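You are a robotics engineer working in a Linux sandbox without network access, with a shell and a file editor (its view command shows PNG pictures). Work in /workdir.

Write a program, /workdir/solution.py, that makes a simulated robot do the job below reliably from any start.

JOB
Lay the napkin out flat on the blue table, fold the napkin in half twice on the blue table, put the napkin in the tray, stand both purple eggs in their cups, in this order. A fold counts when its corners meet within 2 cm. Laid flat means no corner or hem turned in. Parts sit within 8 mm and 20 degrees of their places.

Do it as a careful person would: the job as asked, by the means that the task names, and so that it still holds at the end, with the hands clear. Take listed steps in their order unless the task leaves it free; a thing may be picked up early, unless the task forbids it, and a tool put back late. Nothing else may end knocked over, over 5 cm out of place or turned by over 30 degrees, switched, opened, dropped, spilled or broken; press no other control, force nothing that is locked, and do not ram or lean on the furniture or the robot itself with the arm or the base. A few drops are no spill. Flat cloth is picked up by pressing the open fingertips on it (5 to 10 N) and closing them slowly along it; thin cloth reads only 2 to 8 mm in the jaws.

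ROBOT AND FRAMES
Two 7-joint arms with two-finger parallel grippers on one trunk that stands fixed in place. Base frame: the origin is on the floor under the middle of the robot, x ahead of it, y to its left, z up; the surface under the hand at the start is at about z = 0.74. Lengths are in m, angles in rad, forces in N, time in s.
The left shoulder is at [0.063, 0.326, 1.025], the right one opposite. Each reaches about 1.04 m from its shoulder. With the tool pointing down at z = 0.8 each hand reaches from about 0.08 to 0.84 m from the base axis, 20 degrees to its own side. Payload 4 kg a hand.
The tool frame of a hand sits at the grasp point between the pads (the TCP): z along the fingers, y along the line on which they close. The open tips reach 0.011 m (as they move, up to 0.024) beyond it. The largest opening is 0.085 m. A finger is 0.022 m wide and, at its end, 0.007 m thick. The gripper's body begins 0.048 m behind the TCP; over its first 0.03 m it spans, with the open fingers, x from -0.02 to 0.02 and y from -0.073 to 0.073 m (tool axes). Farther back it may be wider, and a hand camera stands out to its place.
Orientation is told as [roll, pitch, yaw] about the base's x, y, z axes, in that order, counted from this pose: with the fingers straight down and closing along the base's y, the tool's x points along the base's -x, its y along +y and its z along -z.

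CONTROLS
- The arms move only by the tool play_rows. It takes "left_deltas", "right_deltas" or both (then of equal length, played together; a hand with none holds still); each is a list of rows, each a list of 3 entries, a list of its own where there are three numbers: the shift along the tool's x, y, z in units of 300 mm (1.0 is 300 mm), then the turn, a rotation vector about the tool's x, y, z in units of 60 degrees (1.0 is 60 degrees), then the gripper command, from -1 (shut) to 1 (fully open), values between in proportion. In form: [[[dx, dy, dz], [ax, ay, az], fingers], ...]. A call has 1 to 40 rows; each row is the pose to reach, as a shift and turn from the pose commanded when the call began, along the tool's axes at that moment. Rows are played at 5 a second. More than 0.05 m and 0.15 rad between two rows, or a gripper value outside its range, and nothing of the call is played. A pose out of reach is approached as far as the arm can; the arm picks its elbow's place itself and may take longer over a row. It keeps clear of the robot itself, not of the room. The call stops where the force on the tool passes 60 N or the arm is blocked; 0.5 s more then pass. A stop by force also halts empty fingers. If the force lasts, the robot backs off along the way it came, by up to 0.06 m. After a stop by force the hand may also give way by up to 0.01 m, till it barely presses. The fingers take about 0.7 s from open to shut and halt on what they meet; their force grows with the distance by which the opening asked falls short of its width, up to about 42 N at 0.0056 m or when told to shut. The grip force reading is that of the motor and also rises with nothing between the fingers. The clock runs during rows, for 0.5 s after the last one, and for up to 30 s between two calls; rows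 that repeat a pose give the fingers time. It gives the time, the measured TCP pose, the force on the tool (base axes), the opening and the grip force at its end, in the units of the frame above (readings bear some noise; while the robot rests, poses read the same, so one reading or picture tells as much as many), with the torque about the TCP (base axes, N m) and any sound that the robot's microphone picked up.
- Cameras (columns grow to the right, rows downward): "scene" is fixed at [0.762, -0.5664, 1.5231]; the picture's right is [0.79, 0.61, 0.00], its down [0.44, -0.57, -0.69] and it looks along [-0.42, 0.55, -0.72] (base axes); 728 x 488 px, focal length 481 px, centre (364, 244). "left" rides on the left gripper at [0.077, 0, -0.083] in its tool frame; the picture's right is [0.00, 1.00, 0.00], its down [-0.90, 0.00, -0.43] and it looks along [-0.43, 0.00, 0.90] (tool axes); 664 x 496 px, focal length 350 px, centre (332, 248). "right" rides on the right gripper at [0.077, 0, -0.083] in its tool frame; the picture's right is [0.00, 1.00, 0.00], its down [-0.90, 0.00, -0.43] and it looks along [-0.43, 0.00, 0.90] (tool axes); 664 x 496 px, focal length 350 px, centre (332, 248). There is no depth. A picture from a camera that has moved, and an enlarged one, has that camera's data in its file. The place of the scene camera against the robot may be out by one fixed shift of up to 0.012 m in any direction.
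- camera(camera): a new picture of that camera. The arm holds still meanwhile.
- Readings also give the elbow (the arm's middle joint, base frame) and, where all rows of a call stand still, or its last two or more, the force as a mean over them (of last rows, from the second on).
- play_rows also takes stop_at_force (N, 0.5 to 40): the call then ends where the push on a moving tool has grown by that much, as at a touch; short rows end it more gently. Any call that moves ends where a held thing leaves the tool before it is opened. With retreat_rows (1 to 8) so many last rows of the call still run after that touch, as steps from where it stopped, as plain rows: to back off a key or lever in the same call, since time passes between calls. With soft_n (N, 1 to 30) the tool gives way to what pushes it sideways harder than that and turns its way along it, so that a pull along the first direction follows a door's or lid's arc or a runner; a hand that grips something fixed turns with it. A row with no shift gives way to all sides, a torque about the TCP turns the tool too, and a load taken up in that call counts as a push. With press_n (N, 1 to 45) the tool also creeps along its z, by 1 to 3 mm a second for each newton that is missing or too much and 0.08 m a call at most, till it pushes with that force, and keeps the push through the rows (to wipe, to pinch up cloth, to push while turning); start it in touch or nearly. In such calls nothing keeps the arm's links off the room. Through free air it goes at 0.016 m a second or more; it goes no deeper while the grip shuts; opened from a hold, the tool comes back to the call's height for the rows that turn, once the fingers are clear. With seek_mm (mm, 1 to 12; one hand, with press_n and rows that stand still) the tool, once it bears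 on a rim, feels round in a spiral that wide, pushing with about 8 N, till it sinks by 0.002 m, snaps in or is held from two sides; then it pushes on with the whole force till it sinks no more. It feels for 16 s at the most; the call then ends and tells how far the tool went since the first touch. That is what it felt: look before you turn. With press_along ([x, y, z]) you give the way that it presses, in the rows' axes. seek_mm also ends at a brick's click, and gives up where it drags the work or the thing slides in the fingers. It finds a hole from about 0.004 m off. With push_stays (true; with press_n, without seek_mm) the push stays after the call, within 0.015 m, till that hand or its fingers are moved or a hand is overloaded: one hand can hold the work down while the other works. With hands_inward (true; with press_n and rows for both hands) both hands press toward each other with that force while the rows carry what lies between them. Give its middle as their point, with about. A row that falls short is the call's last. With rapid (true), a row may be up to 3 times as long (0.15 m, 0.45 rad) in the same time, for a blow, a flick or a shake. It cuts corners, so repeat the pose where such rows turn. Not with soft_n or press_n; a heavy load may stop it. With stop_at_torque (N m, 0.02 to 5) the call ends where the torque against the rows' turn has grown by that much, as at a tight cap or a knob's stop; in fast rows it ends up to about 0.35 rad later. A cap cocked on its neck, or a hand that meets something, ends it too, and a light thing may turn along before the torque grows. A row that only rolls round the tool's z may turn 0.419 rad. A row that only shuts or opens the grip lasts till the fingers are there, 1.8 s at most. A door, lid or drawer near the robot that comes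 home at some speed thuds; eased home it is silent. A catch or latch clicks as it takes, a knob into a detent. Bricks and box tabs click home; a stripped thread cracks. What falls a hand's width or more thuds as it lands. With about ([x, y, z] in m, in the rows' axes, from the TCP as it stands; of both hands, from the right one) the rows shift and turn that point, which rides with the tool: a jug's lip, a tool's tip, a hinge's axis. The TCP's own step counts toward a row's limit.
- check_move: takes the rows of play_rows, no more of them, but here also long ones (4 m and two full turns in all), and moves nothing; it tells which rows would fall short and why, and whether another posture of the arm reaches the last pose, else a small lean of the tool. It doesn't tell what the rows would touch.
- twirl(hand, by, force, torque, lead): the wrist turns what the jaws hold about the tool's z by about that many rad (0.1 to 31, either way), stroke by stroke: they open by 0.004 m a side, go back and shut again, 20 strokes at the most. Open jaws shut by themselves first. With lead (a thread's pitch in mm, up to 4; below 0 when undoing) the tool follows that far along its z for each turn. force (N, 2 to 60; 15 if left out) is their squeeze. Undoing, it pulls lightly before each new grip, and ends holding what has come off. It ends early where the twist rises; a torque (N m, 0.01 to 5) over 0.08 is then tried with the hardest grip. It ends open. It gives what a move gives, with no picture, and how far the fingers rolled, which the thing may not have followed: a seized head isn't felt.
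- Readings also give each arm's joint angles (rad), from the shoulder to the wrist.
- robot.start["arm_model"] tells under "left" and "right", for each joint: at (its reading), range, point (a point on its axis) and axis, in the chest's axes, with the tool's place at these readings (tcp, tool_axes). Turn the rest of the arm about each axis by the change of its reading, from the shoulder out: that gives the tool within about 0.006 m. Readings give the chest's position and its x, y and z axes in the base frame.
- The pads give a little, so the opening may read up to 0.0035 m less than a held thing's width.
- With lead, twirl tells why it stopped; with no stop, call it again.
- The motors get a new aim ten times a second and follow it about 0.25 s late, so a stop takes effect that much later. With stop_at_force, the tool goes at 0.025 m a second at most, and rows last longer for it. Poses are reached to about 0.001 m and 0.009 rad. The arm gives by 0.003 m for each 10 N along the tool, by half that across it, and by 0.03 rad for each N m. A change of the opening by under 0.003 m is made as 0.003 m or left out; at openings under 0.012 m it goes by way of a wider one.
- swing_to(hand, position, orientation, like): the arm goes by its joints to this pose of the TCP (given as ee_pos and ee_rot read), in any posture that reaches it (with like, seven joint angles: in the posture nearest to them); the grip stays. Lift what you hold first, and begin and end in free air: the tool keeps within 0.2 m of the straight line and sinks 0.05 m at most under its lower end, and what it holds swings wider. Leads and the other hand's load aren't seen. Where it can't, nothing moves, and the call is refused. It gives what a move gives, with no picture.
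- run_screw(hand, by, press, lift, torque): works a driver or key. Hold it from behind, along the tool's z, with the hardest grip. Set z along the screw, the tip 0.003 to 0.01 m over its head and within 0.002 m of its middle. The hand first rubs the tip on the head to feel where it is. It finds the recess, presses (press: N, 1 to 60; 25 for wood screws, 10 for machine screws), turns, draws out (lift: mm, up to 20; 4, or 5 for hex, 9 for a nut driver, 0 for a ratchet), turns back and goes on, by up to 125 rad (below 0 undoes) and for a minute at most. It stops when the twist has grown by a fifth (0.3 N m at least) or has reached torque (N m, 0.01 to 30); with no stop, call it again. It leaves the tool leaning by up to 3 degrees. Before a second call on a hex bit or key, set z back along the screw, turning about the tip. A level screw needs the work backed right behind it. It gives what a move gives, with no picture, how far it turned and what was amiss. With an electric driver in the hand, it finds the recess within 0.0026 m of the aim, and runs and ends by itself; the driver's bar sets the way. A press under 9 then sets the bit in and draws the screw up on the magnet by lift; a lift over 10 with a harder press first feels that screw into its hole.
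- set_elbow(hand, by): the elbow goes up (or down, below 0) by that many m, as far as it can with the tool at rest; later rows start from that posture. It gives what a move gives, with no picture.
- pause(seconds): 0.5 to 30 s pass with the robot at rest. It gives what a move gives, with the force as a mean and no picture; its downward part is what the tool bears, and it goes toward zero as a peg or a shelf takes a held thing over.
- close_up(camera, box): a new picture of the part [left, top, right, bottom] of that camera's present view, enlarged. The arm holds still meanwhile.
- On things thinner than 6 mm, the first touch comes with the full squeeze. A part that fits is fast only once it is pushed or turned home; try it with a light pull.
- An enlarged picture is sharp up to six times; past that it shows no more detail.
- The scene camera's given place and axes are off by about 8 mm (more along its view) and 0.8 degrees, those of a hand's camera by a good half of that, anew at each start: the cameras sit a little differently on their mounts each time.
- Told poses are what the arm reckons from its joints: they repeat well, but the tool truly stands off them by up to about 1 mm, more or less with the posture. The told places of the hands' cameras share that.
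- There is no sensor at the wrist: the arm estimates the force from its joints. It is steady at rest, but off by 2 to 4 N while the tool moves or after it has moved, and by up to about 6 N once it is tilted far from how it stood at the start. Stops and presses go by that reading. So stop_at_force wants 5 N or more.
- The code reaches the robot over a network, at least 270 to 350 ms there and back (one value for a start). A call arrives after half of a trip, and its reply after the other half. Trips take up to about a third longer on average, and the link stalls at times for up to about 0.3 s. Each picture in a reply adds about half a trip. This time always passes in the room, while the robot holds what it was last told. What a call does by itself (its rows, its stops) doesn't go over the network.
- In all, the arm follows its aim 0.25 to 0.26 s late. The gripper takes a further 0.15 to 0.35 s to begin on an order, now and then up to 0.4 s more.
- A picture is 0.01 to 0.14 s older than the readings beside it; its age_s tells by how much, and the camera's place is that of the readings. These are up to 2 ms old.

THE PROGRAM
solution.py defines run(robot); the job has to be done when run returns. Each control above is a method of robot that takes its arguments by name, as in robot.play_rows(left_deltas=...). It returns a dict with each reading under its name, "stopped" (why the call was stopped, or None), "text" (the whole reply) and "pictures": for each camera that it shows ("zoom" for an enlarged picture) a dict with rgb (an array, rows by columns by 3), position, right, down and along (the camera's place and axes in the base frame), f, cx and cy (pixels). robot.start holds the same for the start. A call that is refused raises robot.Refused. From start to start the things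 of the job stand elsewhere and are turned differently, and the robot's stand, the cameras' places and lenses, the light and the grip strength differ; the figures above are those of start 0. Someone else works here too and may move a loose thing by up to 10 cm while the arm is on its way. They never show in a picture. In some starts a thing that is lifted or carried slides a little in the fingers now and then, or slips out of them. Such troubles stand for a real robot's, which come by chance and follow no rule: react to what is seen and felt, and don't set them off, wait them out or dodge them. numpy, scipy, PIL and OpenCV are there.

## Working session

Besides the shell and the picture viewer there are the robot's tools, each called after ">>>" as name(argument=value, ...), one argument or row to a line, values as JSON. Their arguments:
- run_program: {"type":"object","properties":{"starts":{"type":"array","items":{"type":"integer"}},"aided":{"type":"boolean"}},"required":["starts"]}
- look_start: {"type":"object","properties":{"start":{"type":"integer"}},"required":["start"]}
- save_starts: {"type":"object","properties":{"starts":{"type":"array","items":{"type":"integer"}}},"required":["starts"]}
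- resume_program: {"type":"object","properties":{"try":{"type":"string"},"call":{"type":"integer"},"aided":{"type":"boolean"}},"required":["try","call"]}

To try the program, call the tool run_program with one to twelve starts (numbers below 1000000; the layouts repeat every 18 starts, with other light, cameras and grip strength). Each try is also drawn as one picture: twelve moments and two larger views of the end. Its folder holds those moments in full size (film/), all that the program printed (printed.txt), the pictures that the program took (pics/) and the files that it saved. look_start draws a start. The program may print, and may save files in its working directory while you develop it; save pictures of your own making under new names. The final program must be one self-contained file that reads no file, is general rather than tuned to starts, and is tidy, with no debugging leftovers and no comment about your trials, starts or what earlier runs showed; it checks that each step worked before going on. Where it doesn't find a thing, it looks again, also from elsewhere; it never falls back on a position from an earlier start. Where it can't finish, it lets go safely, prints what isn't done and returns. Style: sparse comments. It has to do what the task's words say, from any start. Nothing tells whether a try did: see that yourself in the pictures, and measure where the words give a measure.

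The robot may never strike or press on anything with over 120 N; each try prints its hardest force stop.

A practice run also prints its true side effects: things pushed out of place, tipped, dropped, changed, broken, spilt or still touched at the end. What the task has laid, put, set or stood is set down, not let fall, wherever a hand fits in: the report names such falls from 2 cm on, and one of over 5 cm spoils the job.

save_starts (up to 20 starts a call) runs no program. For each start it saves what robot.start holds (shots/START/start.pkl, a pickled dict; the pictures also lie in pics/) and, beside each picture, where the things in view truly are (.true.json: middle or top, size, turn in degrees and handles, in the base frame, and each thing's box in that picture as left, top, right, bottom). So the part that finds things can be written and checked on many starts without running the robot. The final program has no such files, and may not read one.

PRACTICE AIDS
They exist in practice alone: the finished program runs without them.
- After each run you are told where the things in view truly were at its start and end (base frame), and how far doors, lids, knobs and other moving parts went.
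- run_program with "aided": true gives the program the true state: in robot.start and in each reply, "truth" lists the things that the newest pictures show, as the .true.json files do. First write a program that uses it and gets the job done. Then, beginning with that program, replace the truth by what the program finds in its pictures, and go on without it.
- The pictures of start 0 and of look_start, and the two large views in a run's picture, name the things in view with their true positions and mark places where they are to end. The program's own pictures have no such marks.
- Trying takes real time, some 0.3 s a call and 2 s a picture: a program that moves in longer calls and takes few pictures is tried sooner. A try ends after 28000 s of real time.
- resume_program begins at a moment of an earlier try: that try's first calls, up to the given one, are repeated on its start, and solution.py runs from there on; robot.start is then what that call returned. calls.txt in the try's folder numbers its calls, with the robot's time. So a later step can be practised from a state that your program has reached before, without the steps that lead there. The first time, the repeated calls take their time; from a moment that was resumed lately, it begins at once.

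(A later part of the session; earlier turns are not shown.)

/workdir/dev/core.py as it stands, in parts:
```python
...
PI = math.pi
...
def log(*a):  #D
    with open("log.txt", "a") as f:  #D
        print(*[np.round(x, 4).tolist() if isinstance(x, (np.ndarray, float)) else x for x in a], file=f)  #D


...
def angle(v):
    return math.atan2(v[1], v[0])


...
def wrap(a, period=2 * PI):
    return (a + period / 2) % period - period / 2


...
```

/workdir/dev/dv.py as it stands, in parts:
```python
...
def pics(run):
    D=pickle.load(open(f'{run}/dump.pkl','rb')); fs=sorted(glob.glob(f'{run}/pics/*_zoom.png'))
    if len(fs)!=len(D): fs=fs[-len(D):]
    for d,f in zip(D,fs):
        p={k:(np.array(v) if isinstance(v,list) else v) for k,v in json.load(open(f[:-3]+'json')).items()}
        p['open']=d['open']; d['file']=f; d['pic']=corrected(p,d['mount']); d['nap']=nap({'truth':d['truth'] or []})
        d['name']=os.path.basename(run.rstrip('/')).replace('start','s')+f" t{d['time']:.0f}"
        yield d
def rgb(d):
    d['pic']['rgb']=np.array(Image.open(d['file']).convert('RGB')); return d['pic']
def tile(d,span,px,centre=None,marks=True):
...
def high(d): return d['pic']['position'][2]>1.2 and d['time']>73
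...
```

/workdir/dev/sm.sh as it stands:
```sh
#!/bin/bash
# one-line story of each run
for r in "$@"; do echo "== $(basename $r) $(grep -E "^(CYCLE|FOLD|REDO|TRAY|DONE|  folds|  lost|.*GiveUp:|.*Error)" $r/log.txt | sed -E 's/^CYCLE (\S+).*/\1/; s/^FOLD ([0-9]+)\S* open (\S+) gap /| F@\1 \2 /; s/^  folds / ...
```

```bash
cd /workdir; cat > dev/fp.sh <<'E'
#!/bin/bash
for r in "$@"; do echo "== $(basename $r)"; sed -n '/^VARIANT/,$p' $r/log.txt | grep -E "^VARIANT|@(carried|opened|swept|pressed|nudged)|FOLD|missed|lost|!|Error|pinch" | sed -E "s/ \[\]//; s/'limit': [0-9]+, //; s/\('(l|r)[a-z]+', \[([^]]*)\], [0-9.]+, /(\1 \2 /g; s/-?0\.0,/0,/g" | cut -c1-120; done
E
chmod +x dev/fp.sh; dev/fp.sh runs/069_*; grep -H "!" runs/069_*/log.txt | cut -c1-160 | head -20; tail -5 runs/069_start33/log.txt
```

```text
== 069_start30
VARIANT {'lead': 0.0}
  pinch 206.0 [(l 0.05, 0.0 0.0021), (r 0.05, 0.0 0.0021)]
  @carried [-39,4,7] [-34,-3,7] B [2,2,1] [5,1,0] [0.0021, 0.0021]
  @opened [-45,1,10] [-48,-2,6] B [2,2,0] [7,1,0]
  @swept [1,5,7] [-3,-3,13] B [-3,1,0] [44,-1,0]
  @pressed [3,3,5] [-3,-3,13] B [-3,1,0] [44,-1,0] [0, 0.0]
FOLD 243.1 open 0.51 gap [7, 14]
VARIANT {'lead': 0, 'within': 0.06}
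  pinch 252.4 [(l -0.01, -0.05 0.0036)]
  @carried [-33,-16,33] [-60,-2,4] B [3,-2,0] [4,-1,-4] [0.0036]
  @opened [1,4,5] [-6,5,20] B [3,-2,0] [5,-1,-5]
  @swept [1,8,2] [-2,8,11] B [-1,0,0] [1,-1,-5]
  @pressed [1,8,1] [-2,8,10] B [-1,0,0] [1,-1,-5] [0.0]
FOLD 283.5 open 0.26 gap 13
== 069_start31
VARIANT {'lead': 0.5}
  pinch 222.4 [(l 0.04, -0.0 0.0019), (r 0.05, -0.0 0.0019)]
   ! 228.5 left hand out of reach, approached as far as the arm can: row 11 (row 11: joint 4 at its end (1 is at the sho
  @carried [-80,6,62] [-75,0,57] B [-1,-1,0] [0,0,0] [0.0019, 0.0019]
  @opened [-41,-4,17] [-14,-11,18] B [-1,-1,0] [1,0,0]
   ! 233.4 left hand out of reach, approached as far as the arm can: row 2 (row 2: joint 4 at its end (1 is at the shoul
   ! 236.4 left hand out of reach, approached as far as the arm can: row 5 (row 5: joint 4 at its end (1 is at the shoul
   ! 238.9 left hand out of reach, approached as far as the arm can: row 2 (row 2: joint 4 at its end (1 is at the shoul
  @swept [-41,-4,17] [-14,-11,18] B [-1,-1,0] [1,0,0]
  @pressed [-34,-7,15] [-9,-9,13] B [0,0,0] [1,-1,0] [0, 0.0]
FOLD 258.3 open 0.53 gap [18, 38]
VARIANT {'lead': 0, 'within': 0.06}
  pinch 267.7 [(l 0, -0.05 0.0024)]
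  @carried [-11,-5,20] [-59,-39,19] B [8,-2,0] [5,2,-3] [0.0024]
  @opened [-4,-6,8] [-76,-3,6] B [8,-2,0] [5,3,-6]
  @swept [-2,-7,8] [-18,-14,27] B [12,-3,0] [10,3,-7]
  @pressed [-2,-8,7] [-15,-12,21] B [12,-2,0] [10,3,-7] [0.0]
FOLD 300.6 open 0.27 gap 30
== 069_start32
VARIANT {'lead': 0.0}
  pinch 224.0 [(l 0.04, -0.0 0.0019), (r 0.04, -0.0 0.0089)]
  @carried [-36,3,11] [-27,-5,6] B [8,5,1] [4,3,-2] [0.0019, 0.0024]
  @opened [-49,10,9] [-47,-8,-4] B [8,3,1] [3,3,0]
  @swept [-5,7,2] [28,-13,3] B [5,0,-7] [5,2,-7]
  @pressed [6,0,0] [28,-13,3] B [5,0,-7] [5,2,-8] [0, 0.0]
FOLD 261.7 open 0.51 gap [6, 31]
VARIANT {'lead': 0, 'within': 0.075}
  pinch 270.9 [(l 0, -0.04 0.0041)]
  missed [0.0019]
FOLD 287.3 open 0.48 gap [6, 24]
== 069_start33
VARIANT {'lead': 0.5}
  pinch 206.9 [(l 0.05, -0.0 0.0019), (r -0.23, -0.17 0.0)]
  missed [0.0019, 0.0]
FOLD 218.2 open 0.97 gap [340, 341]
== 069_start34
VARIANT {'lead': 0.0}
  pinch 118.0 [(l 0.05, 0.0 0.0019), (r 0.06, 0.01 0.0087)]
  @carried [-37,0,10] [-30,-14,5] B [3,0,0] [-1,0,0] [0.0019, 0.0076]
  @opened [-32,0,14] [-54,-7,3] B [4,0,0] [-1,0,0]
  @swept [7,3,1] [-12,-12,15] B [28,3,0] [4,3,0]
  @pressed [7,3,1] [-7,-8,9] B [28,3,0] [4,3,0] [0, 0.0]
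FOLD 155.2 open 0.5 gap [8, 14]
VARIANT {'lead': 0, 'within': 0.09}
  pinch 164.1 [(l 0.01, -0.05 0.0057)]
  @carried [-58,-23,35] [-81,-20,5] B [4,0,0] [5,-2,-1] [0.0034]
  @opened [2,-1,0] [-1,2,5] B [4,0,0] [5,-2,-1]
  @swept [2,0,0] [-2,2,3] B [1,-1,0] [2,-2,-1]
  @pressed [2,2,0] [-2,3,1] B [1,-1,0] [2,-2,-1] [0.0]
FOLD 200.6 open 0.26 gap 6
== 069_start35
VARIANT {'lead': 0.5}
  pinch 256.7 [(l 0.04, -0.0 0.0019), (r 0.04, -0.09 0.0015)]
   ! 264.5 left hand out of reach, approached as far as the arm can: row 14 (row 14: joint 4 at its end (1 is at the sho
  @carried [-45,2,37] [-33,1,23] B [5,-3,-1] [0,-1,1] [0.0015, 0.0015]
  @opened [-28,1,-6] [-23,2,-3] B [4,-4,0] [1,0,-2]
   ! 272.7 left hand out of reach, approached as far as the arm can: row 2 (row 2: joint 4 at its end (1 is at the shoul
   ! 275.6 left hand out of reach, approached as far as the arm can: row 5 (row 5: joint 4 at its end (1 is at the shoul
   ! 277.6 left hand out of reach, approached as far as the arm can: row 2 (row 2: joint 4 at its end (1 is at the shoul
  @swept [-28,1,-6] [-23,2,-3] B [4,-4,0] [1,0,-2]
  @pressed [-29,1,-6] [-23,2,-1] B [5,-3,0] [1,0,-6] [0, 0.0]
FOLD 297.2 open 0.54 gap [23, 30]
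VARIANT {'lead': 0, 'within': 0.09}
  pinch 306.0 [(l 0, -0.05 0.0052)]
  @carried [-75,-37,13] [-54,-9,26] B [3,0,0] [2,1,-1] [0.0056]
  @opened [-75,-38,13] [0,1,9] B [3,0,0] [2,1,-1]
  @swept [-26,-45,40] [20,17,0] B [0,1,0] [-1,1,-1]
  @pressed [-27,-38,11] [20,17,-1] B [0,1,0] [-1,2,-2] [0.0]
FOLD 336.5 open 0.28 gap 74
== 069_start36
VARIANT {'lead': 0.0}
  pinch 212.7 [(l 0.04, 0.0 0.0019), (r 0.04, 0.0 0.0019)]
  @carried [-30,5,7] [-38,-5,8] B [-1,0,0] [4,2,0] [0.0019, 0.0019]
  @opened [-13,2,15] [-17,-2,14] B [-1,0,0] [4,2,0]
  @swept [0,3,10] [-6,-2,11] B [-4,-2,0] [-1,3,0]
  @pressed [1,3,10] [-6,-2,10] B [-4,-2,0] [0,3,0] [0, 0.0]
FOLD 250.4 open 0.5 gap [10, 12]
VARIANT {'lead': 0, 'within': 0.06}
  pinch 259.6 [(l 0, -0.05 0.0053)]
  @carried [-27,-28,32] [-55,-11,4] B [1,-1,0] [3,2,-8] [0.0053]
  @opened [8,-8,0] [3,-3,16] B [1,-1,0] [3,2,-10]
  @swept [8,-5,0] [7,-2,5] B [-3,1,0] [-1,4,-10]
  @pressed [8,-4,0] [7,-2,4] B [-3,1,0] [-1,4,-10] [0.0]
FOLD 290.7 open 0.26 gap 12
== 069_start37
VARIANT {'lead': 0.5}
  pinch 198.8 [(l 0.04, -0.0 0.0016), (r 0.04, -0.0 0.002)]
   ! 206.0 left hand out of reach, approached as far as the arm can: row 11 (row 11: joint 3, 4 at its end (1 is at the 
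  @carried [-72,3,71] [-66,-4,56] B [-1,0,0] [0,0,0] [0.0016, 0.002]
  @opened [-112,2,1] [-9,-29,9] B [-1,0,0] [2,0,0]
  @swept [-113,2,3] [-5,-27,-2] B [-2,0,-1] [0,0,-1]
  @pressed [-113,2,3] [-6,-25,-1] B [-2,0,-1] [1,-1,-2] [0, 0.0]
FOLD 238.5 open 0.52 gap [26, 113]
VARIANT {'lead': 0, 'within': 0.06}
  pinch 247.3 [(l 0, -0.05 0.0052)]
   ! 248.8 stopped in row 4 (left hand): the held thing left the tool; the commanded pose is now the measured one
  lost [0.0]
  missed [0.0]
FOLD 262.0 open 0.52 gap [21, 112]
== 069_start38
VARIANT {'lead': 0.0}
  pinch 116.3 [(l 0.05, -0.0 0.002), (r 0.04, -0.01 0.002)]
  @carried [-32,11,13] [-39,0,7] B [1,-2,0] [7,-1,0] [0.002, 0.002]
  @opened [-52,12,24] [-42,4,6] B [3,-2,0] [6,-1,0]
  @swept [31,15,1] [5,-10,75] B [6,-2,0] [40,-3,0]
  @pressed [31,15,1] [10,5,8] B [6,-2,0] [40,-3,0] [0, 0.0]
FOLD 152.8 open 0.51 gap [13, 35]
VARIANT {'lead': 0, 'within': 0.075}
  pinch 161.6 [(l -0.02, -0.05 0.0024)]
  @carried [-71,11,25] [-52,-6,7] B [8,-7,0] [23,-9,3] [0.0024]
  @opened [3,25,14] [-12,6,21] B [10,-6,0] [23,-9,5]
  @swept [6,33,10] [40,-14,6] B [8,-3,0] [20,-5,4]
  @pressed [6,33,9] [39,-13,6] B [8,-3,0] [20,-5,4] [0.0]
FOLD 193.2 open 0.27 gap 60
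== 069_start39
VARIANT {'lead': 0.5}
  pinch 181.1 [(l 0.05, 0.0 0.0016), (r 0.05, -0.58 0.0016)]
   ! 189.3 left hand out of reach, approached as far as the arm can: row 15 (row 15: joint 4 at its end (1 is at the sho
  @carried [-47,3,21] [-34,-6,16] B [1,0,1] [1,1,0] [0.0016, 0.0016]
   ! 192.7 left hand out of reach, approached as far as the arm can: row 5 (row 5: joint 4 at its end (1 is at the shoul
  @opened [-43,3,7] [-46,-4,7] B [1,0,1] [1,1,0]
  @swept [-3,4,4] [-12,-6,15] B [5,2,0] [0,2,0]
  @pressed [-3,4,4] [-5,-3,10] B [5,2,0] [0,2,0] [0, 0.0]
FOLD 219.6 open 0.5 gap [6, 12]
VARIANT {'lead': 0, 'within': 0.075}
  pinch 228.4 [(l 0, -0.04 0.0051)]
  @carried [-48,-15,35] [-61,-8,4] B [5,0,0] [5,0,0] [0.0051]
  @opened [3,-2,6] [-3,1,15] B [5,0,0] [6,0,0]
  @swept [3,-1,6] [-3,1,15] B [0,1,0] [1,0,-1]
  @pressed [3,-1,5] [-2,1,13] B [0,1,0] [1,0,-1] [0.0]
FOLD 258.9 open 0.26 gap 13
== 069_start40
VARIANT {'lead': 0.0}
  pinch 232.8 [(l 0.04, -0.0 0.0016), (r 0.04, 0.0 0.0076)]
  @carried [-30,1,24] [-27,0,-10] B [0,-3,0] [2,0,-1] [0.0016, 0.0076]
  @opened [-14,-1,4] [-21,-5,5] B [1,-2,0] [3,0,-1]
  @swept [-13,0,3] [-5,-7,7] B [-4,-3,0] [0,2,-2]
  @pressed [-13,0,3] [-4,-6,7] B [-4,-3,0] [0,2,-4] [0, 0.0]
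FOLD 274.5 open 0.51 gap [10, 13]
VARIANT {'lead': 0, 'within': 0.09}
  pinch 283.6 [(l 0, -0.05 0.0)]
  missed [0.0]
FOLD 296.1 open 0.51 gap [11, 13]
== 069_start41
VARIANT {'lead': 0.5}
  pinch 187.0 [(l 0.05, -0.01 0.0022), (r 0.04, -0.01 0.0019)]
   ! 194.2 left hand out of reach, approached as far as the arm can: row 12 (row 12: joint 4 at its end (1 is at the sho
  @carried [-60,3,59] [-51,4,52] B [0,0,-1] [-1,0,0] [0.0015, 0.0015]
  @opened [-34,2,-7] [-27,4,6] B [0,0,0] [0,0,0]
   ! 199.2 left hand out of reach, approached as far as the arm can: row 2 (row 2: joint 4 at its end (1 is at the shoul
   ! 202.1 left hand out of reach, approached as far as the arm can: row 5 (row 5: joint 4 at its end (1 is at the shoul
   ! 204.4 left hand out of reach, approached as far as the arm can: row 2 (row 2: joint 4 at its end (1 is at the shoul
  @swept [-34,2,-7] [-27,4,6] B [0,0,0] [0,0,0]
  @pressed [-31,2,-8] [-27,4,5] B [0,1,1] [0,0,0] [0, 0.0]
FOLD 224.2 open 0.54 gap [28, 32]
VARIANT {'lead': 0, 'within': 0.09}
  pinch 233.0 [(l 0, -0.04 0.003)]
  @carried [-19,-11,41] [-114,-76,1] B [3,-2,0] [0,-4,0] [0.003]
  @opened [30,-20,-1] [-126,-73,1] B [3,-2,0] [1,-3,0]
  @swept [32,-8,-1] [-122,-78,1] B [1,-1,0] [-1,-3,0]
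  @pressed [32,-8,-1] [-122,-78,1] B [1,-1,0] [-1,-3,0] [0.0]
FOLD 264.0 open 0.29 gap 169
runs/069_start31/log.txt:   ! 228.5 left hand out of reach, approached as far as the arm can: row 11 (row 11: joint 4 at its end (1 is at the shoulder); short b
runs/069_start31/log.txt:   ! 233.4 left hand out of reach, approached as far as the arm can: row 2 (row 2: joint 4 at its end (1 is at the shoulder); short by 
runs/069_start31/log.txt:   ! 236.4 left hand out of reach, approached as far as the arm can: row 5 (row 5: joint 4 at its end (1 is at the shoulder); short by 
runs/069_start31/log.txt:   ! 238.9 left hand out of reach, approached as far as the arm can: row 2 (row 2: joint 4 at its end (1 is at the shoulder); short by 
runs/069_start35/log.txt:   ! 264.5 left hand out of reach, approached as far as the arm can: row 14 (row 14: joint 4 at its end (1 is at the shoulder); short b
runs/069_start35/log.txt:   ! 272.7 left hand out of reach, approached as far as the arm can: row 2 (row 2: joint 4 at its end (1 is at the shoulder); short by 
runs/069_start35/log.txt:   ! 275.6 left hand out of reach, approached as far as the arm can: row 5 (row 5: joint 4 at its end (1 is at the shoulder); short by 
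runs/069_start35/log.txt:   ! 277.6 left hand out of reach, approached as far as the arm can: row 2 (row 2: joint 4 at its end (1 is at the shoulder); short by 
runs/069_start37/log.txt:   ! 206.0 left hand out of reach, approached as far as the arm can: row 11 (row 11: joint 3, 4 at its end (1 is at the shoulder); shor
runs/069_start37/log.txt:   ! 248.8 stopped in row 4 (left hand): the held thing left the tool; the commanded pose is now the measured one
runs/069_start39/log.txt:   ! 189.3 left hand out of reach, approached as far as the arm can: row 15 (row 15: joint 4 at its end (1 is at the shoulder); short b
runs/069_start39/log.txt:   ! 192.7 left hand out of reach, approached as far as the arm can: row 5 (row 5: joint 4 at its end (1 is at the shoulder); short by 
runs/069_start41/log.txt:   ! 194.2 left hand out of reach, approached as far as the arm can: row 12 (row 12: joint 4 at its end (1 is at the shoulder); short b
runs/069_start41/log.txt:   ! 199.2 left hand out of reach, approached as far as the arm can: row 2 (row 2: joint 4 at its end (1 is at the shoulder); short by 
runs/069_start41/log.txt:   ! 202.1 left hand out of reach, approached as far as the arm can: row 5 (row 5: joint 4 at its end (1 is at the shoulder); short by 
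runs/069_start41/log.txt:   ! 204.4 left hand out of reach, approached as far as the arm can: row 2 (row 2: joint 4 at its end (1 is at the shoulder); short by 
VARIANT {'limit': 250, 'lead': 0.5}
  pinch 206.9 [('left', [0.05, -0.0], 1.55, 0.0019), ('right', [-0.23, -0.17], 4.69, 0.0)]
  missed [0.0019, 0.0]
overview 218.2 0.97 top 0.755 [340, 350, 341, 351] z [1, 8, 9, 15] area 0.989  c0k2:0.97(3,-2) c1k1:0.95(5,2) c2k0:0.92(1,1) c3k1:0.67(-4,-3)
FOLD 218.2 open 0.97 gap [340, 341]
```

```bash
cd /workdir; cat dev/dv.py; dev/sm.sh runs/069_* | cut -c1-200; grep -E "CYCLE|pinch|laid|overview" runs/069_start40/log.txt | cut -c1-170
```

```text
import pickle, json, glob, os, sys
from PIL import Image
_d=os.path.dirname(os.path.abspath(__file__))
exec(open(_d+'/core.py').read()); exec(open(_d+'/vis.py').read())
def pics(run):
    D=pickle.load(open(f'{run}/dump.pkl','rb')); fs=sorted(glob.glob(f'{run}/pics/*_zoom.png'))
    if len(fs)!=len(D): fs=fs[-len(D):]
    for d,f in zip(D,fs):
        p={k:(np.array(v) if isinstance(v,list) else v) for k,v in json.load(open(f[:-3]+'json')).items()}
        p['open']=d['open']; d['file']=f; d['pic']=corrected(p,d['mount']); d['nap']=nap({'truth':d['truth'] or []})
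        d['name']=os.path.basename(run.rstrip('/')).replace('start','s')+f" t{d['time']:.0f}"
        yield d
def rgb(d):
    d['pic']['rgb']=np.array(Image.open(d['file']).convert('RGB')); return d['pic']
def tile(d,span,px,centre=None,marks=True):
    pic=rgb(d); T=d['nap']
    c=np.array(centre if centre is not None else T['centre'][:2] if T else onto(pic,[332,248],TABLE))
    pl=Plan(pic,c-span/2,c+span/2+span/px,0.741,span/px); im=np.ascontiguousarray(pl.rgb[:px,:px][::-1,::-1].clip(0,255).astype('u1'))
    if T and marks:
        for j,q in enumerate(T['own_corners']):
            rc=(np.array(q[:2])-pl.lo)/pl.res; P=(int(px-1-rc[1]),int(px-1-rc[0]))
            cv2.circle(im,P,2,(255,0,0),-1); cv2.putText(im,f"{j}",(P[0]+3,P[1]),0,0.4,(255,0,0),1)
    cv2.putText(im,d['name']+(f" {T['lies_open']}" if T else '')+' '+d['tag'],(2,11),0,0.4,(255,255,255),1)
    return im
def sheet(tiles,cols,out='/workdir/w/m.png'):
    tiles=list(tiles)
    while len(tiles)%cols: tiles.append(tiles[0]*0)
    Image.fromarray(np.vstack([np.hstack(tiles[i:i+cols]) for i in range(0,len(tiles),cols)])).save(out)
def high(d): return d['pic']['position'][2]>1.2 and d['time']>73
if __name__=='__main__':
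    cols,span,px=int(sys.argv[1]),float(sys.argv[2]),int(sys.argv[3]); cond=sys.argv[4]
    sheet([tile(d,span,px) for r in sys.argv[5:] for d in pics(r) if eval(cond,globals(),dict(d=d,t=d['time'],tag=d['tag']))][:60],cols)
== 069_start30 w1 w-1 | F@243 0.51 [7,14] v1 [180,180,179,178] [3,2] | F@283 0.26 13 v2 [181,187,182,180] [3] 
== 069_start31 w-1 w1 w-1 w1 | F@258 0.53 [18,38] v1 [179,191,184,173] [10,False] | F@300 0.27 30 v2 [177,196,188,186] [False] 
== 069_start32 w1 w-1 w1T | F@261 0.51 [6,31] v1 [178,178,181,182] [15,3] | F@287 0.48 [6,24] v1 [177,182,171,178] [False,2] 
== 069_start33 w1 w-1 w1T | F@218 0.97 [340,341] 
== 069_start34 w1 | F@155 0.5 [8,14] v1 [179,177,176,176] [7,2] | F@200 0.26 6 v2 [182,180,179,179] [9] 
== 069_start35 w1 w-1 w1 w-1T | F@297 0.54 [23,30] v1 [180,192,179,188] [5,15] | F@336 0.28 74 v2 [204,193,167,195] [False] 
== 069_start36 w1 w1 | F@250 0.5 [10,12] v1 [179,175,179,179] [3,5] | F@290 0.26 12 v2 [176,181,184,181] [6] 
== 069_start37 w1 w-1 w1T | F@238 0.52 [26,113] v1 [178,195,180,177] [False,False]  lost [0] | F@262 0.52 [21,112] v1 [180,193,180,180] [False,False] 
== 069_start38 w1 | F@152 0.51 [13,35] v1 [180,183,178,175] [2,8] | F@193 0.27 60 v2 [185,202,191,178] [46] 
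== 069_start39 w1 w-1 | F@219 0.5 [6,12] v1 [180,178,177,178] [6,4] | F@258 0.26 13 v2 [179,185,184,181] [8] 
== 069_start40 w1 w-1 w-1T | F@274 0.51 [10,13] v1 [178,180,179,178] [9,1] | F@296 0.51 [11,13] v1 [177,179,175,178] [5,2] 
== 069_start41 w1 w-1T | F@224 0.54 [28,32] v1 [179,191,180,193] [14,False] | F@264 0.29 169 v2 [184,188,211,199] [False] 
overview 18.4 0.34 top 0.804 [191, 78, 131, 245] z [0, 5, 2, 3] area 0.340  c3k1:0.96(0,2) c2k0:-0.36(1,-5)
CYCLE w1 0.207 [0.559, 0.3239] - [0.731, 0.1877] S
  pinch 29.5 [('left', [-0.02, 0.03], 3.67, 0.002), ('right', [-0.36, -0.3], 3.74, 0.002)]
  laid 49.5 1 0.207 True False
overview 56.0 0.81 top 0.768 [256, 307, 283, 283] z [1, 1, 1, 1] area 0.831  c1k1:0.98(-2,1) c2k0:0.56(29,21)
CYCLE w-1 0.26 [0.346, 0.2699] - [0.3634, 0.0102] -
  pinch 70.9 [('left', [-0.06, -0.0], 1.57, 0.002), ('right', [-0.02, -0.03], 5.7, 0.0024)]
  laid 89.8 -1 0.26 True False
overview 95.8 0.92 top 0.766 [261, 325, 348, 315] z [2, 3, 5, 1] area 0.942  c2k0:0.97(0,1) c1k0:0.57(-1,3)
overview 121.6 0.88 top 0.769 [288, 322, 353, 287] z [1, 2, 2, 2] area 0.864 CUT c2k0:0.98(0,1) c1k1:0.96(0,2)
overview 124.4 0.88 top 0.769 [288, 322, 353, 287] z [1, 2, 2, 2] area 0.863 CUT c2k0:0.98(-1,1) c1k1:0.96(0,1)
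CYCLE w-1T 0.2534 [0.3493, 0.1969] - [0.3334, -0.056] -
  pinch 136.9 [('left', [-0.04, -0.0], 1.48, 0.0036), ('right', [-0.05, -0.02], 5.01, 0.002)]
  laid 163.6 -1 0.2534 True True
overview 169.9 0.95 top 0.768 [301, 329, 354, 341] z [13, 11, 1, 22] area 0.971 CUT c1k1:0.98(3,3) c2k0:0.97(-1,0)
overview 196.4 0.99 top 0.76 [344, 352, 354, 342] z [1, 10, 1, 20] area 1.009 CUT c1k1:0.98(2,3) c2k0:0.97(-1,-1) c0k2:0.73(2,-1)
overview 198.4 0.99 top 0.76 [344, 352, 354, 342] z [1, 10, 1, 20] area 1.010 CUT c1k1:0.98(2,4) c2k0:0.96(-1,0) c0k2:0.74(2,-1)
overview 222.0 0.99 top 0.754 [349, 353, 354, 347] z [1, 9, 1, 14] area 1.011 CUT c1k1:0.98(2,3) c2k0:0.97(-1,0) c0k2:0.76(1,-1)
overview 224.0 0.99 top 0.754 [349, 353, 354, 347] z [1, 9, 1, 14] area 1.011 CUT c1k1:0.98(1,4) c2k0:0.97(-2,0) c0k2:0.80(1,-1)
  pinch 232.8 [('left', [0.04, -0.0], 1.6, 0.0016), ('right', [0.04, 0.0], 4.74, 0.0076)]
overview 271.7 0.51 top 0.757 [10, 345, 13, 351] z [17, 4, 1, 10] area 0.512 CUT c2k0:0.98(-1,-1) c1k1:0.83(163,10)
overview 274.5 0.51 top 0.757 [10, 345, 13, 351] z [17, 4, 1, 10] area 0.513 CUT c2k0:0.98(-1,0) c1k1:0.85(164,11)
  pinch 283.6 [('left', [0.0, -0.05], 3.16, 0.0)]
overview 294.1 0.51 top 0.758 [11, 346, 13, 353] z [18, 4, 1, 10] area 0.505 CUT c2k0:0.97(-1,-1) c1k1:0.78(164,9)
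overview 296.1 0.51 top 0.758 [11, 346, 13, 353] z [18, 4, 1, 10] area 0.505 CUT c2k0:0.98(-1,0) c1k1:0.81(165,10)
```

```bash
cd /workdir; cat > dev/t22.py <<'E'
import sys; sys.path.insert(0,'/workdir/dev')
from dv import *
T=[]
for r in sys.argv[1:]:
    P=list(pics(r)); k=next(i for i,d in enumerate(P) if d['tag']=='lifted')
    T.append(tile(P[k-1],0.5,300))
    for d in P[k:k+5]:
        if d['tag'] in('carried','opened','swept'): T.append(cv2.resize(rgb(d)['rgb'],(400,300)))
    T.append(tile(next(d for d in P[k:] if d['tag']=='folded'),0.5,300))
rows=[np.hstack(T[i:i+5]) for i in range(0,len(T),5)]
Image.fromarray(np.vstack(rows)).save('/workdir/w/m.png')
E
python dev/t22.py runs/069_start30 runs/069_start32 runs/069_start38 runs/069_start40
```

```text
(no output)
```

View /workdir/w/m.png

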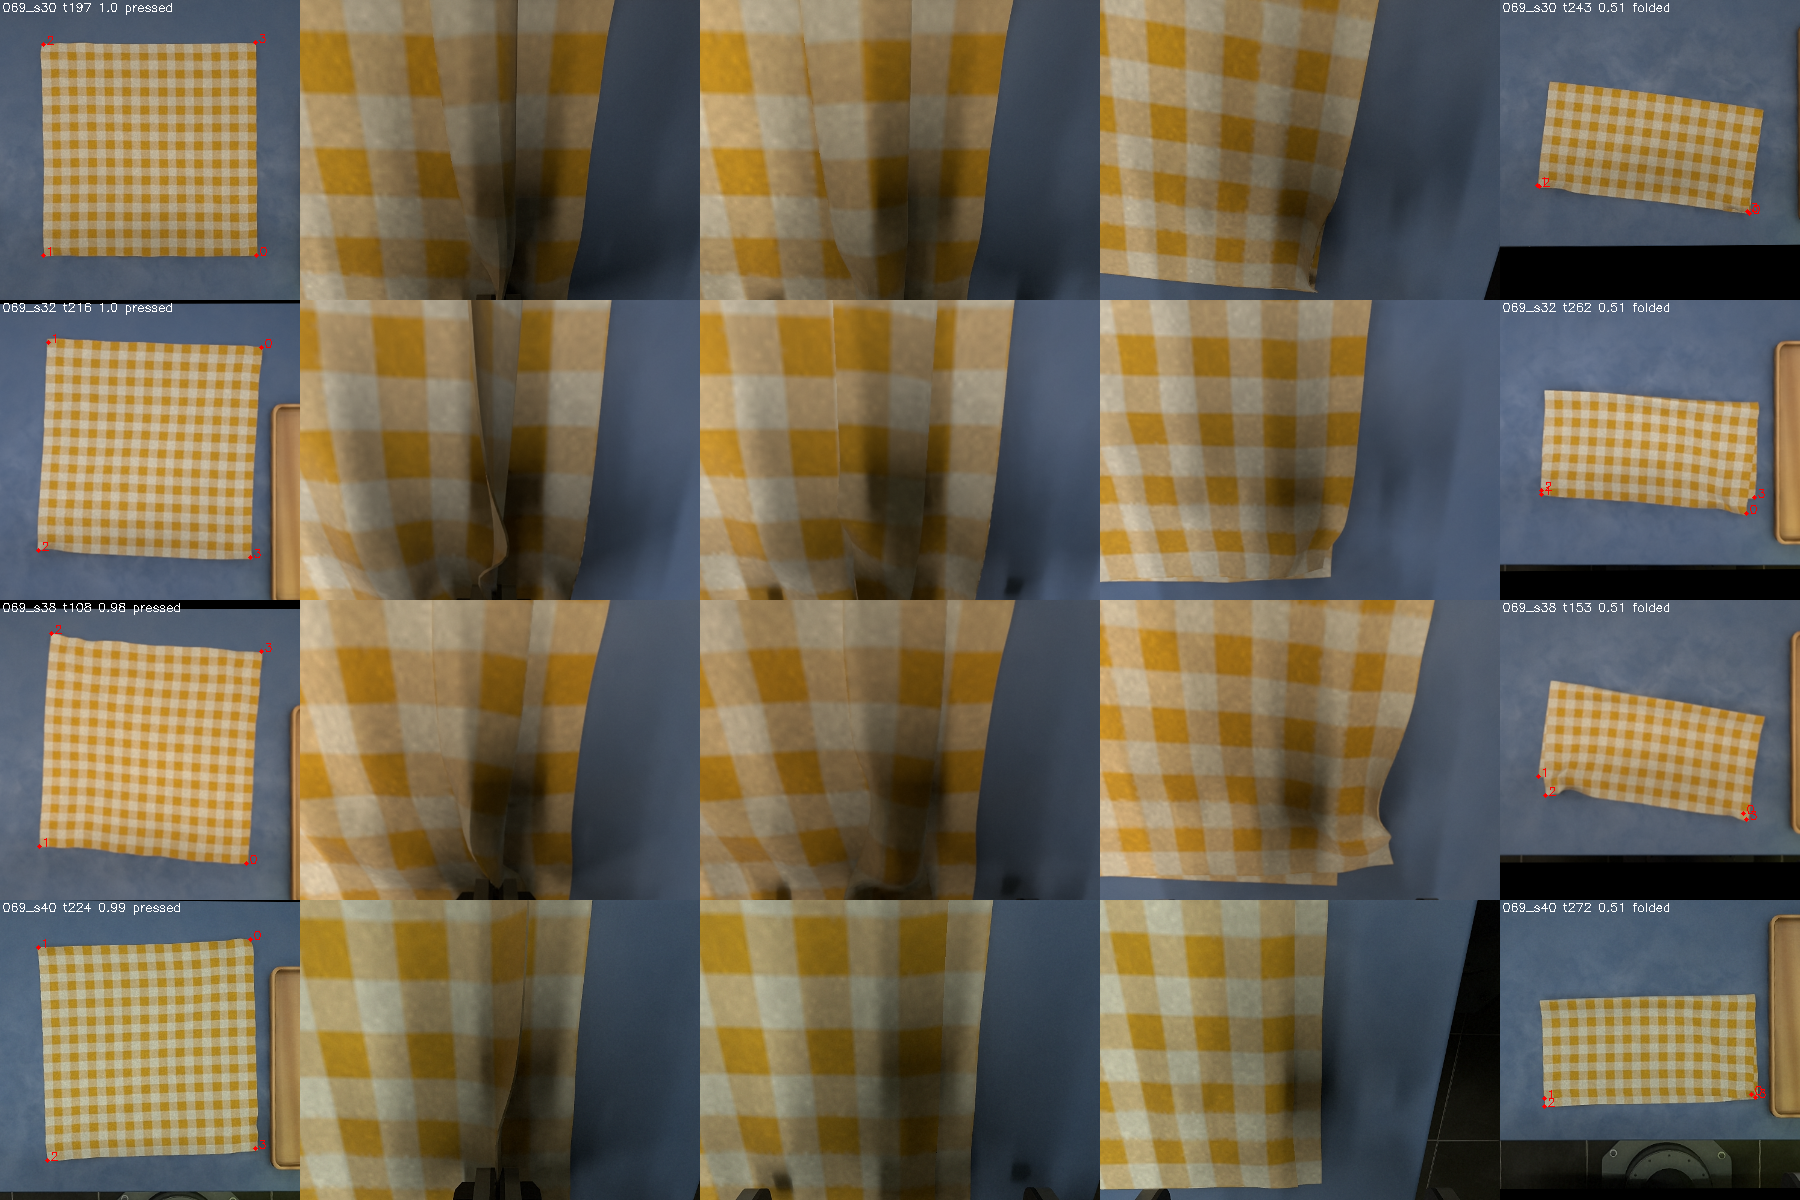

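```bash
cd /workdir; cat > dev/t23.py <<'E'
import sys,re; sys.path.insert(0,'/workdir/dev')
from dv import *
for r in sys.argv[1:]:
    L=open(r+'/log.txt').read(); m=re.search(r'^tray \[(.*?)\]',L,re.M)
    if not m: continue
    tr=np.array(eval(m.group(1))); new=int(os.path.basename(r)[:3])==69
    site=np.array([max(tr[0]-0.195+(0.03 if new else 0.04),0.31)+0.177,tr[1]+(0.355 if new else 0.38)])
    out=[]
    for d in pics(r):
        if d['tag']=='pressed' and d['nap'] and d['nap']['lies_open']>0.96 and high(d):
            c=np.array(d['nap']['own_corners'])[:,:2]; o=np.rint((c.mean(0)-site)*1000).astype(int)
            s=f"({o[0]},{o[1]},{wrap(angle(c[1]-c[0]+c[2]-c[3]),PI/2):.2f})"
            if s not in out: out.append(s)
    print(os.path.basename(r)[1:].replace('_start','s'),*out,end=' | ')
E
python dev/t23.py runs/057_* runs/067_* runs/068_* runs/069_*
```

```text
57s18 (-21,-19,0.01) | 57s19 (-34,-16,-0.03) | 57s20 (9,7,-0.04) | 57s21 (8,-1,0.02) (-17,-41,-0.03) | 57s22 (11,-4,0.00) | 57s23 (4,-9,0.07) (0,-58,-0.08) (28,-75,0.05) (-9,-58,0.02) | 57s24 (30,1,-0.06) (-18,34,0.01) (-18,-5,-0.06) | 57s25 (2,-14,0.02) | 57s26 (28,-7,-0.09) | 57s27 (-7,23,-0.02) | 57s28 (5,-4,0.08) | 57s29 (42,-5,0.00) (-12,-25,0.10) | 67s30 (19,0,-0.04) (-8,0,-0.05) | 67s31 (-2,-10,0.04) (-10,16,0.07) | 67s32 (11,-4,0.01) (19,-6,-0.03) | 67s33 (-22,-27,-0.08) | 67s34 (6,20,-0.09) (-6,-22,-0.11) | 67s35 (-30,-33,0.01) (-41,57,0.09) (8,-22,-0.02) | 67s36 (-26,-15,0.04) | 67s37 (-3,-14,0.06) (-30,1,-0.09) | 67s38 (24,-10,-0.11) | 67s39 (2,10,-0.01) | 67s40 (-8,15,0.00) (6,7,0.03) (29,-17,-0.02) (10,-15,0.09) | 67s41 (15,-10,0.00) | 68s30 (20,-4,0.04) | 68s31 (10,-5,-0.04) (25,-28,-0.00) | 68s32 (-18,22,0.03) (-5,-22,-0.04) | 68s33 (5,4,0.02) (-7,-5,0.01) | 68s34 (27,25,0.03) (-20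,-3,0.01) (-35,-7,-0.06) | 68s35 (13,-28,0.02) (21,49,-0.06) | 68s36 (47,-57,-0.07) (15,-9,-0.06) (-14,-32,0.05) | 68s37 (-7,-64,0.07) | 68s38 (-4,-1,-0.05) (-1,-14,0.09) | 68s39 (11,-8,0.01) (8,5,0.03) | 68s40 (11,-6,0.00) (-38,53,0.01) | 68s41 (16,-13,0.06) (35,30,-0.05) | 69s30 (-14,26,0.00) | 69s31 (-16,-7,-0.01) | 69s32 (8,-30,-0.03) | 69s33 (16,-12,0.01) | 69s34 (0,-5,0.04) | 69s35 (-3,-2,-0.06) | 69s36 (8,-52,-0.01) (-21,-18,0.00) | 69s37 (-1,-17,-0.02) | 69s38 (9,2,-0.08) | 69s39 (2,-14,0.01) | 69s40 (20,-29,0.05) | 69s41 (8,-8,-0.07) | 
```

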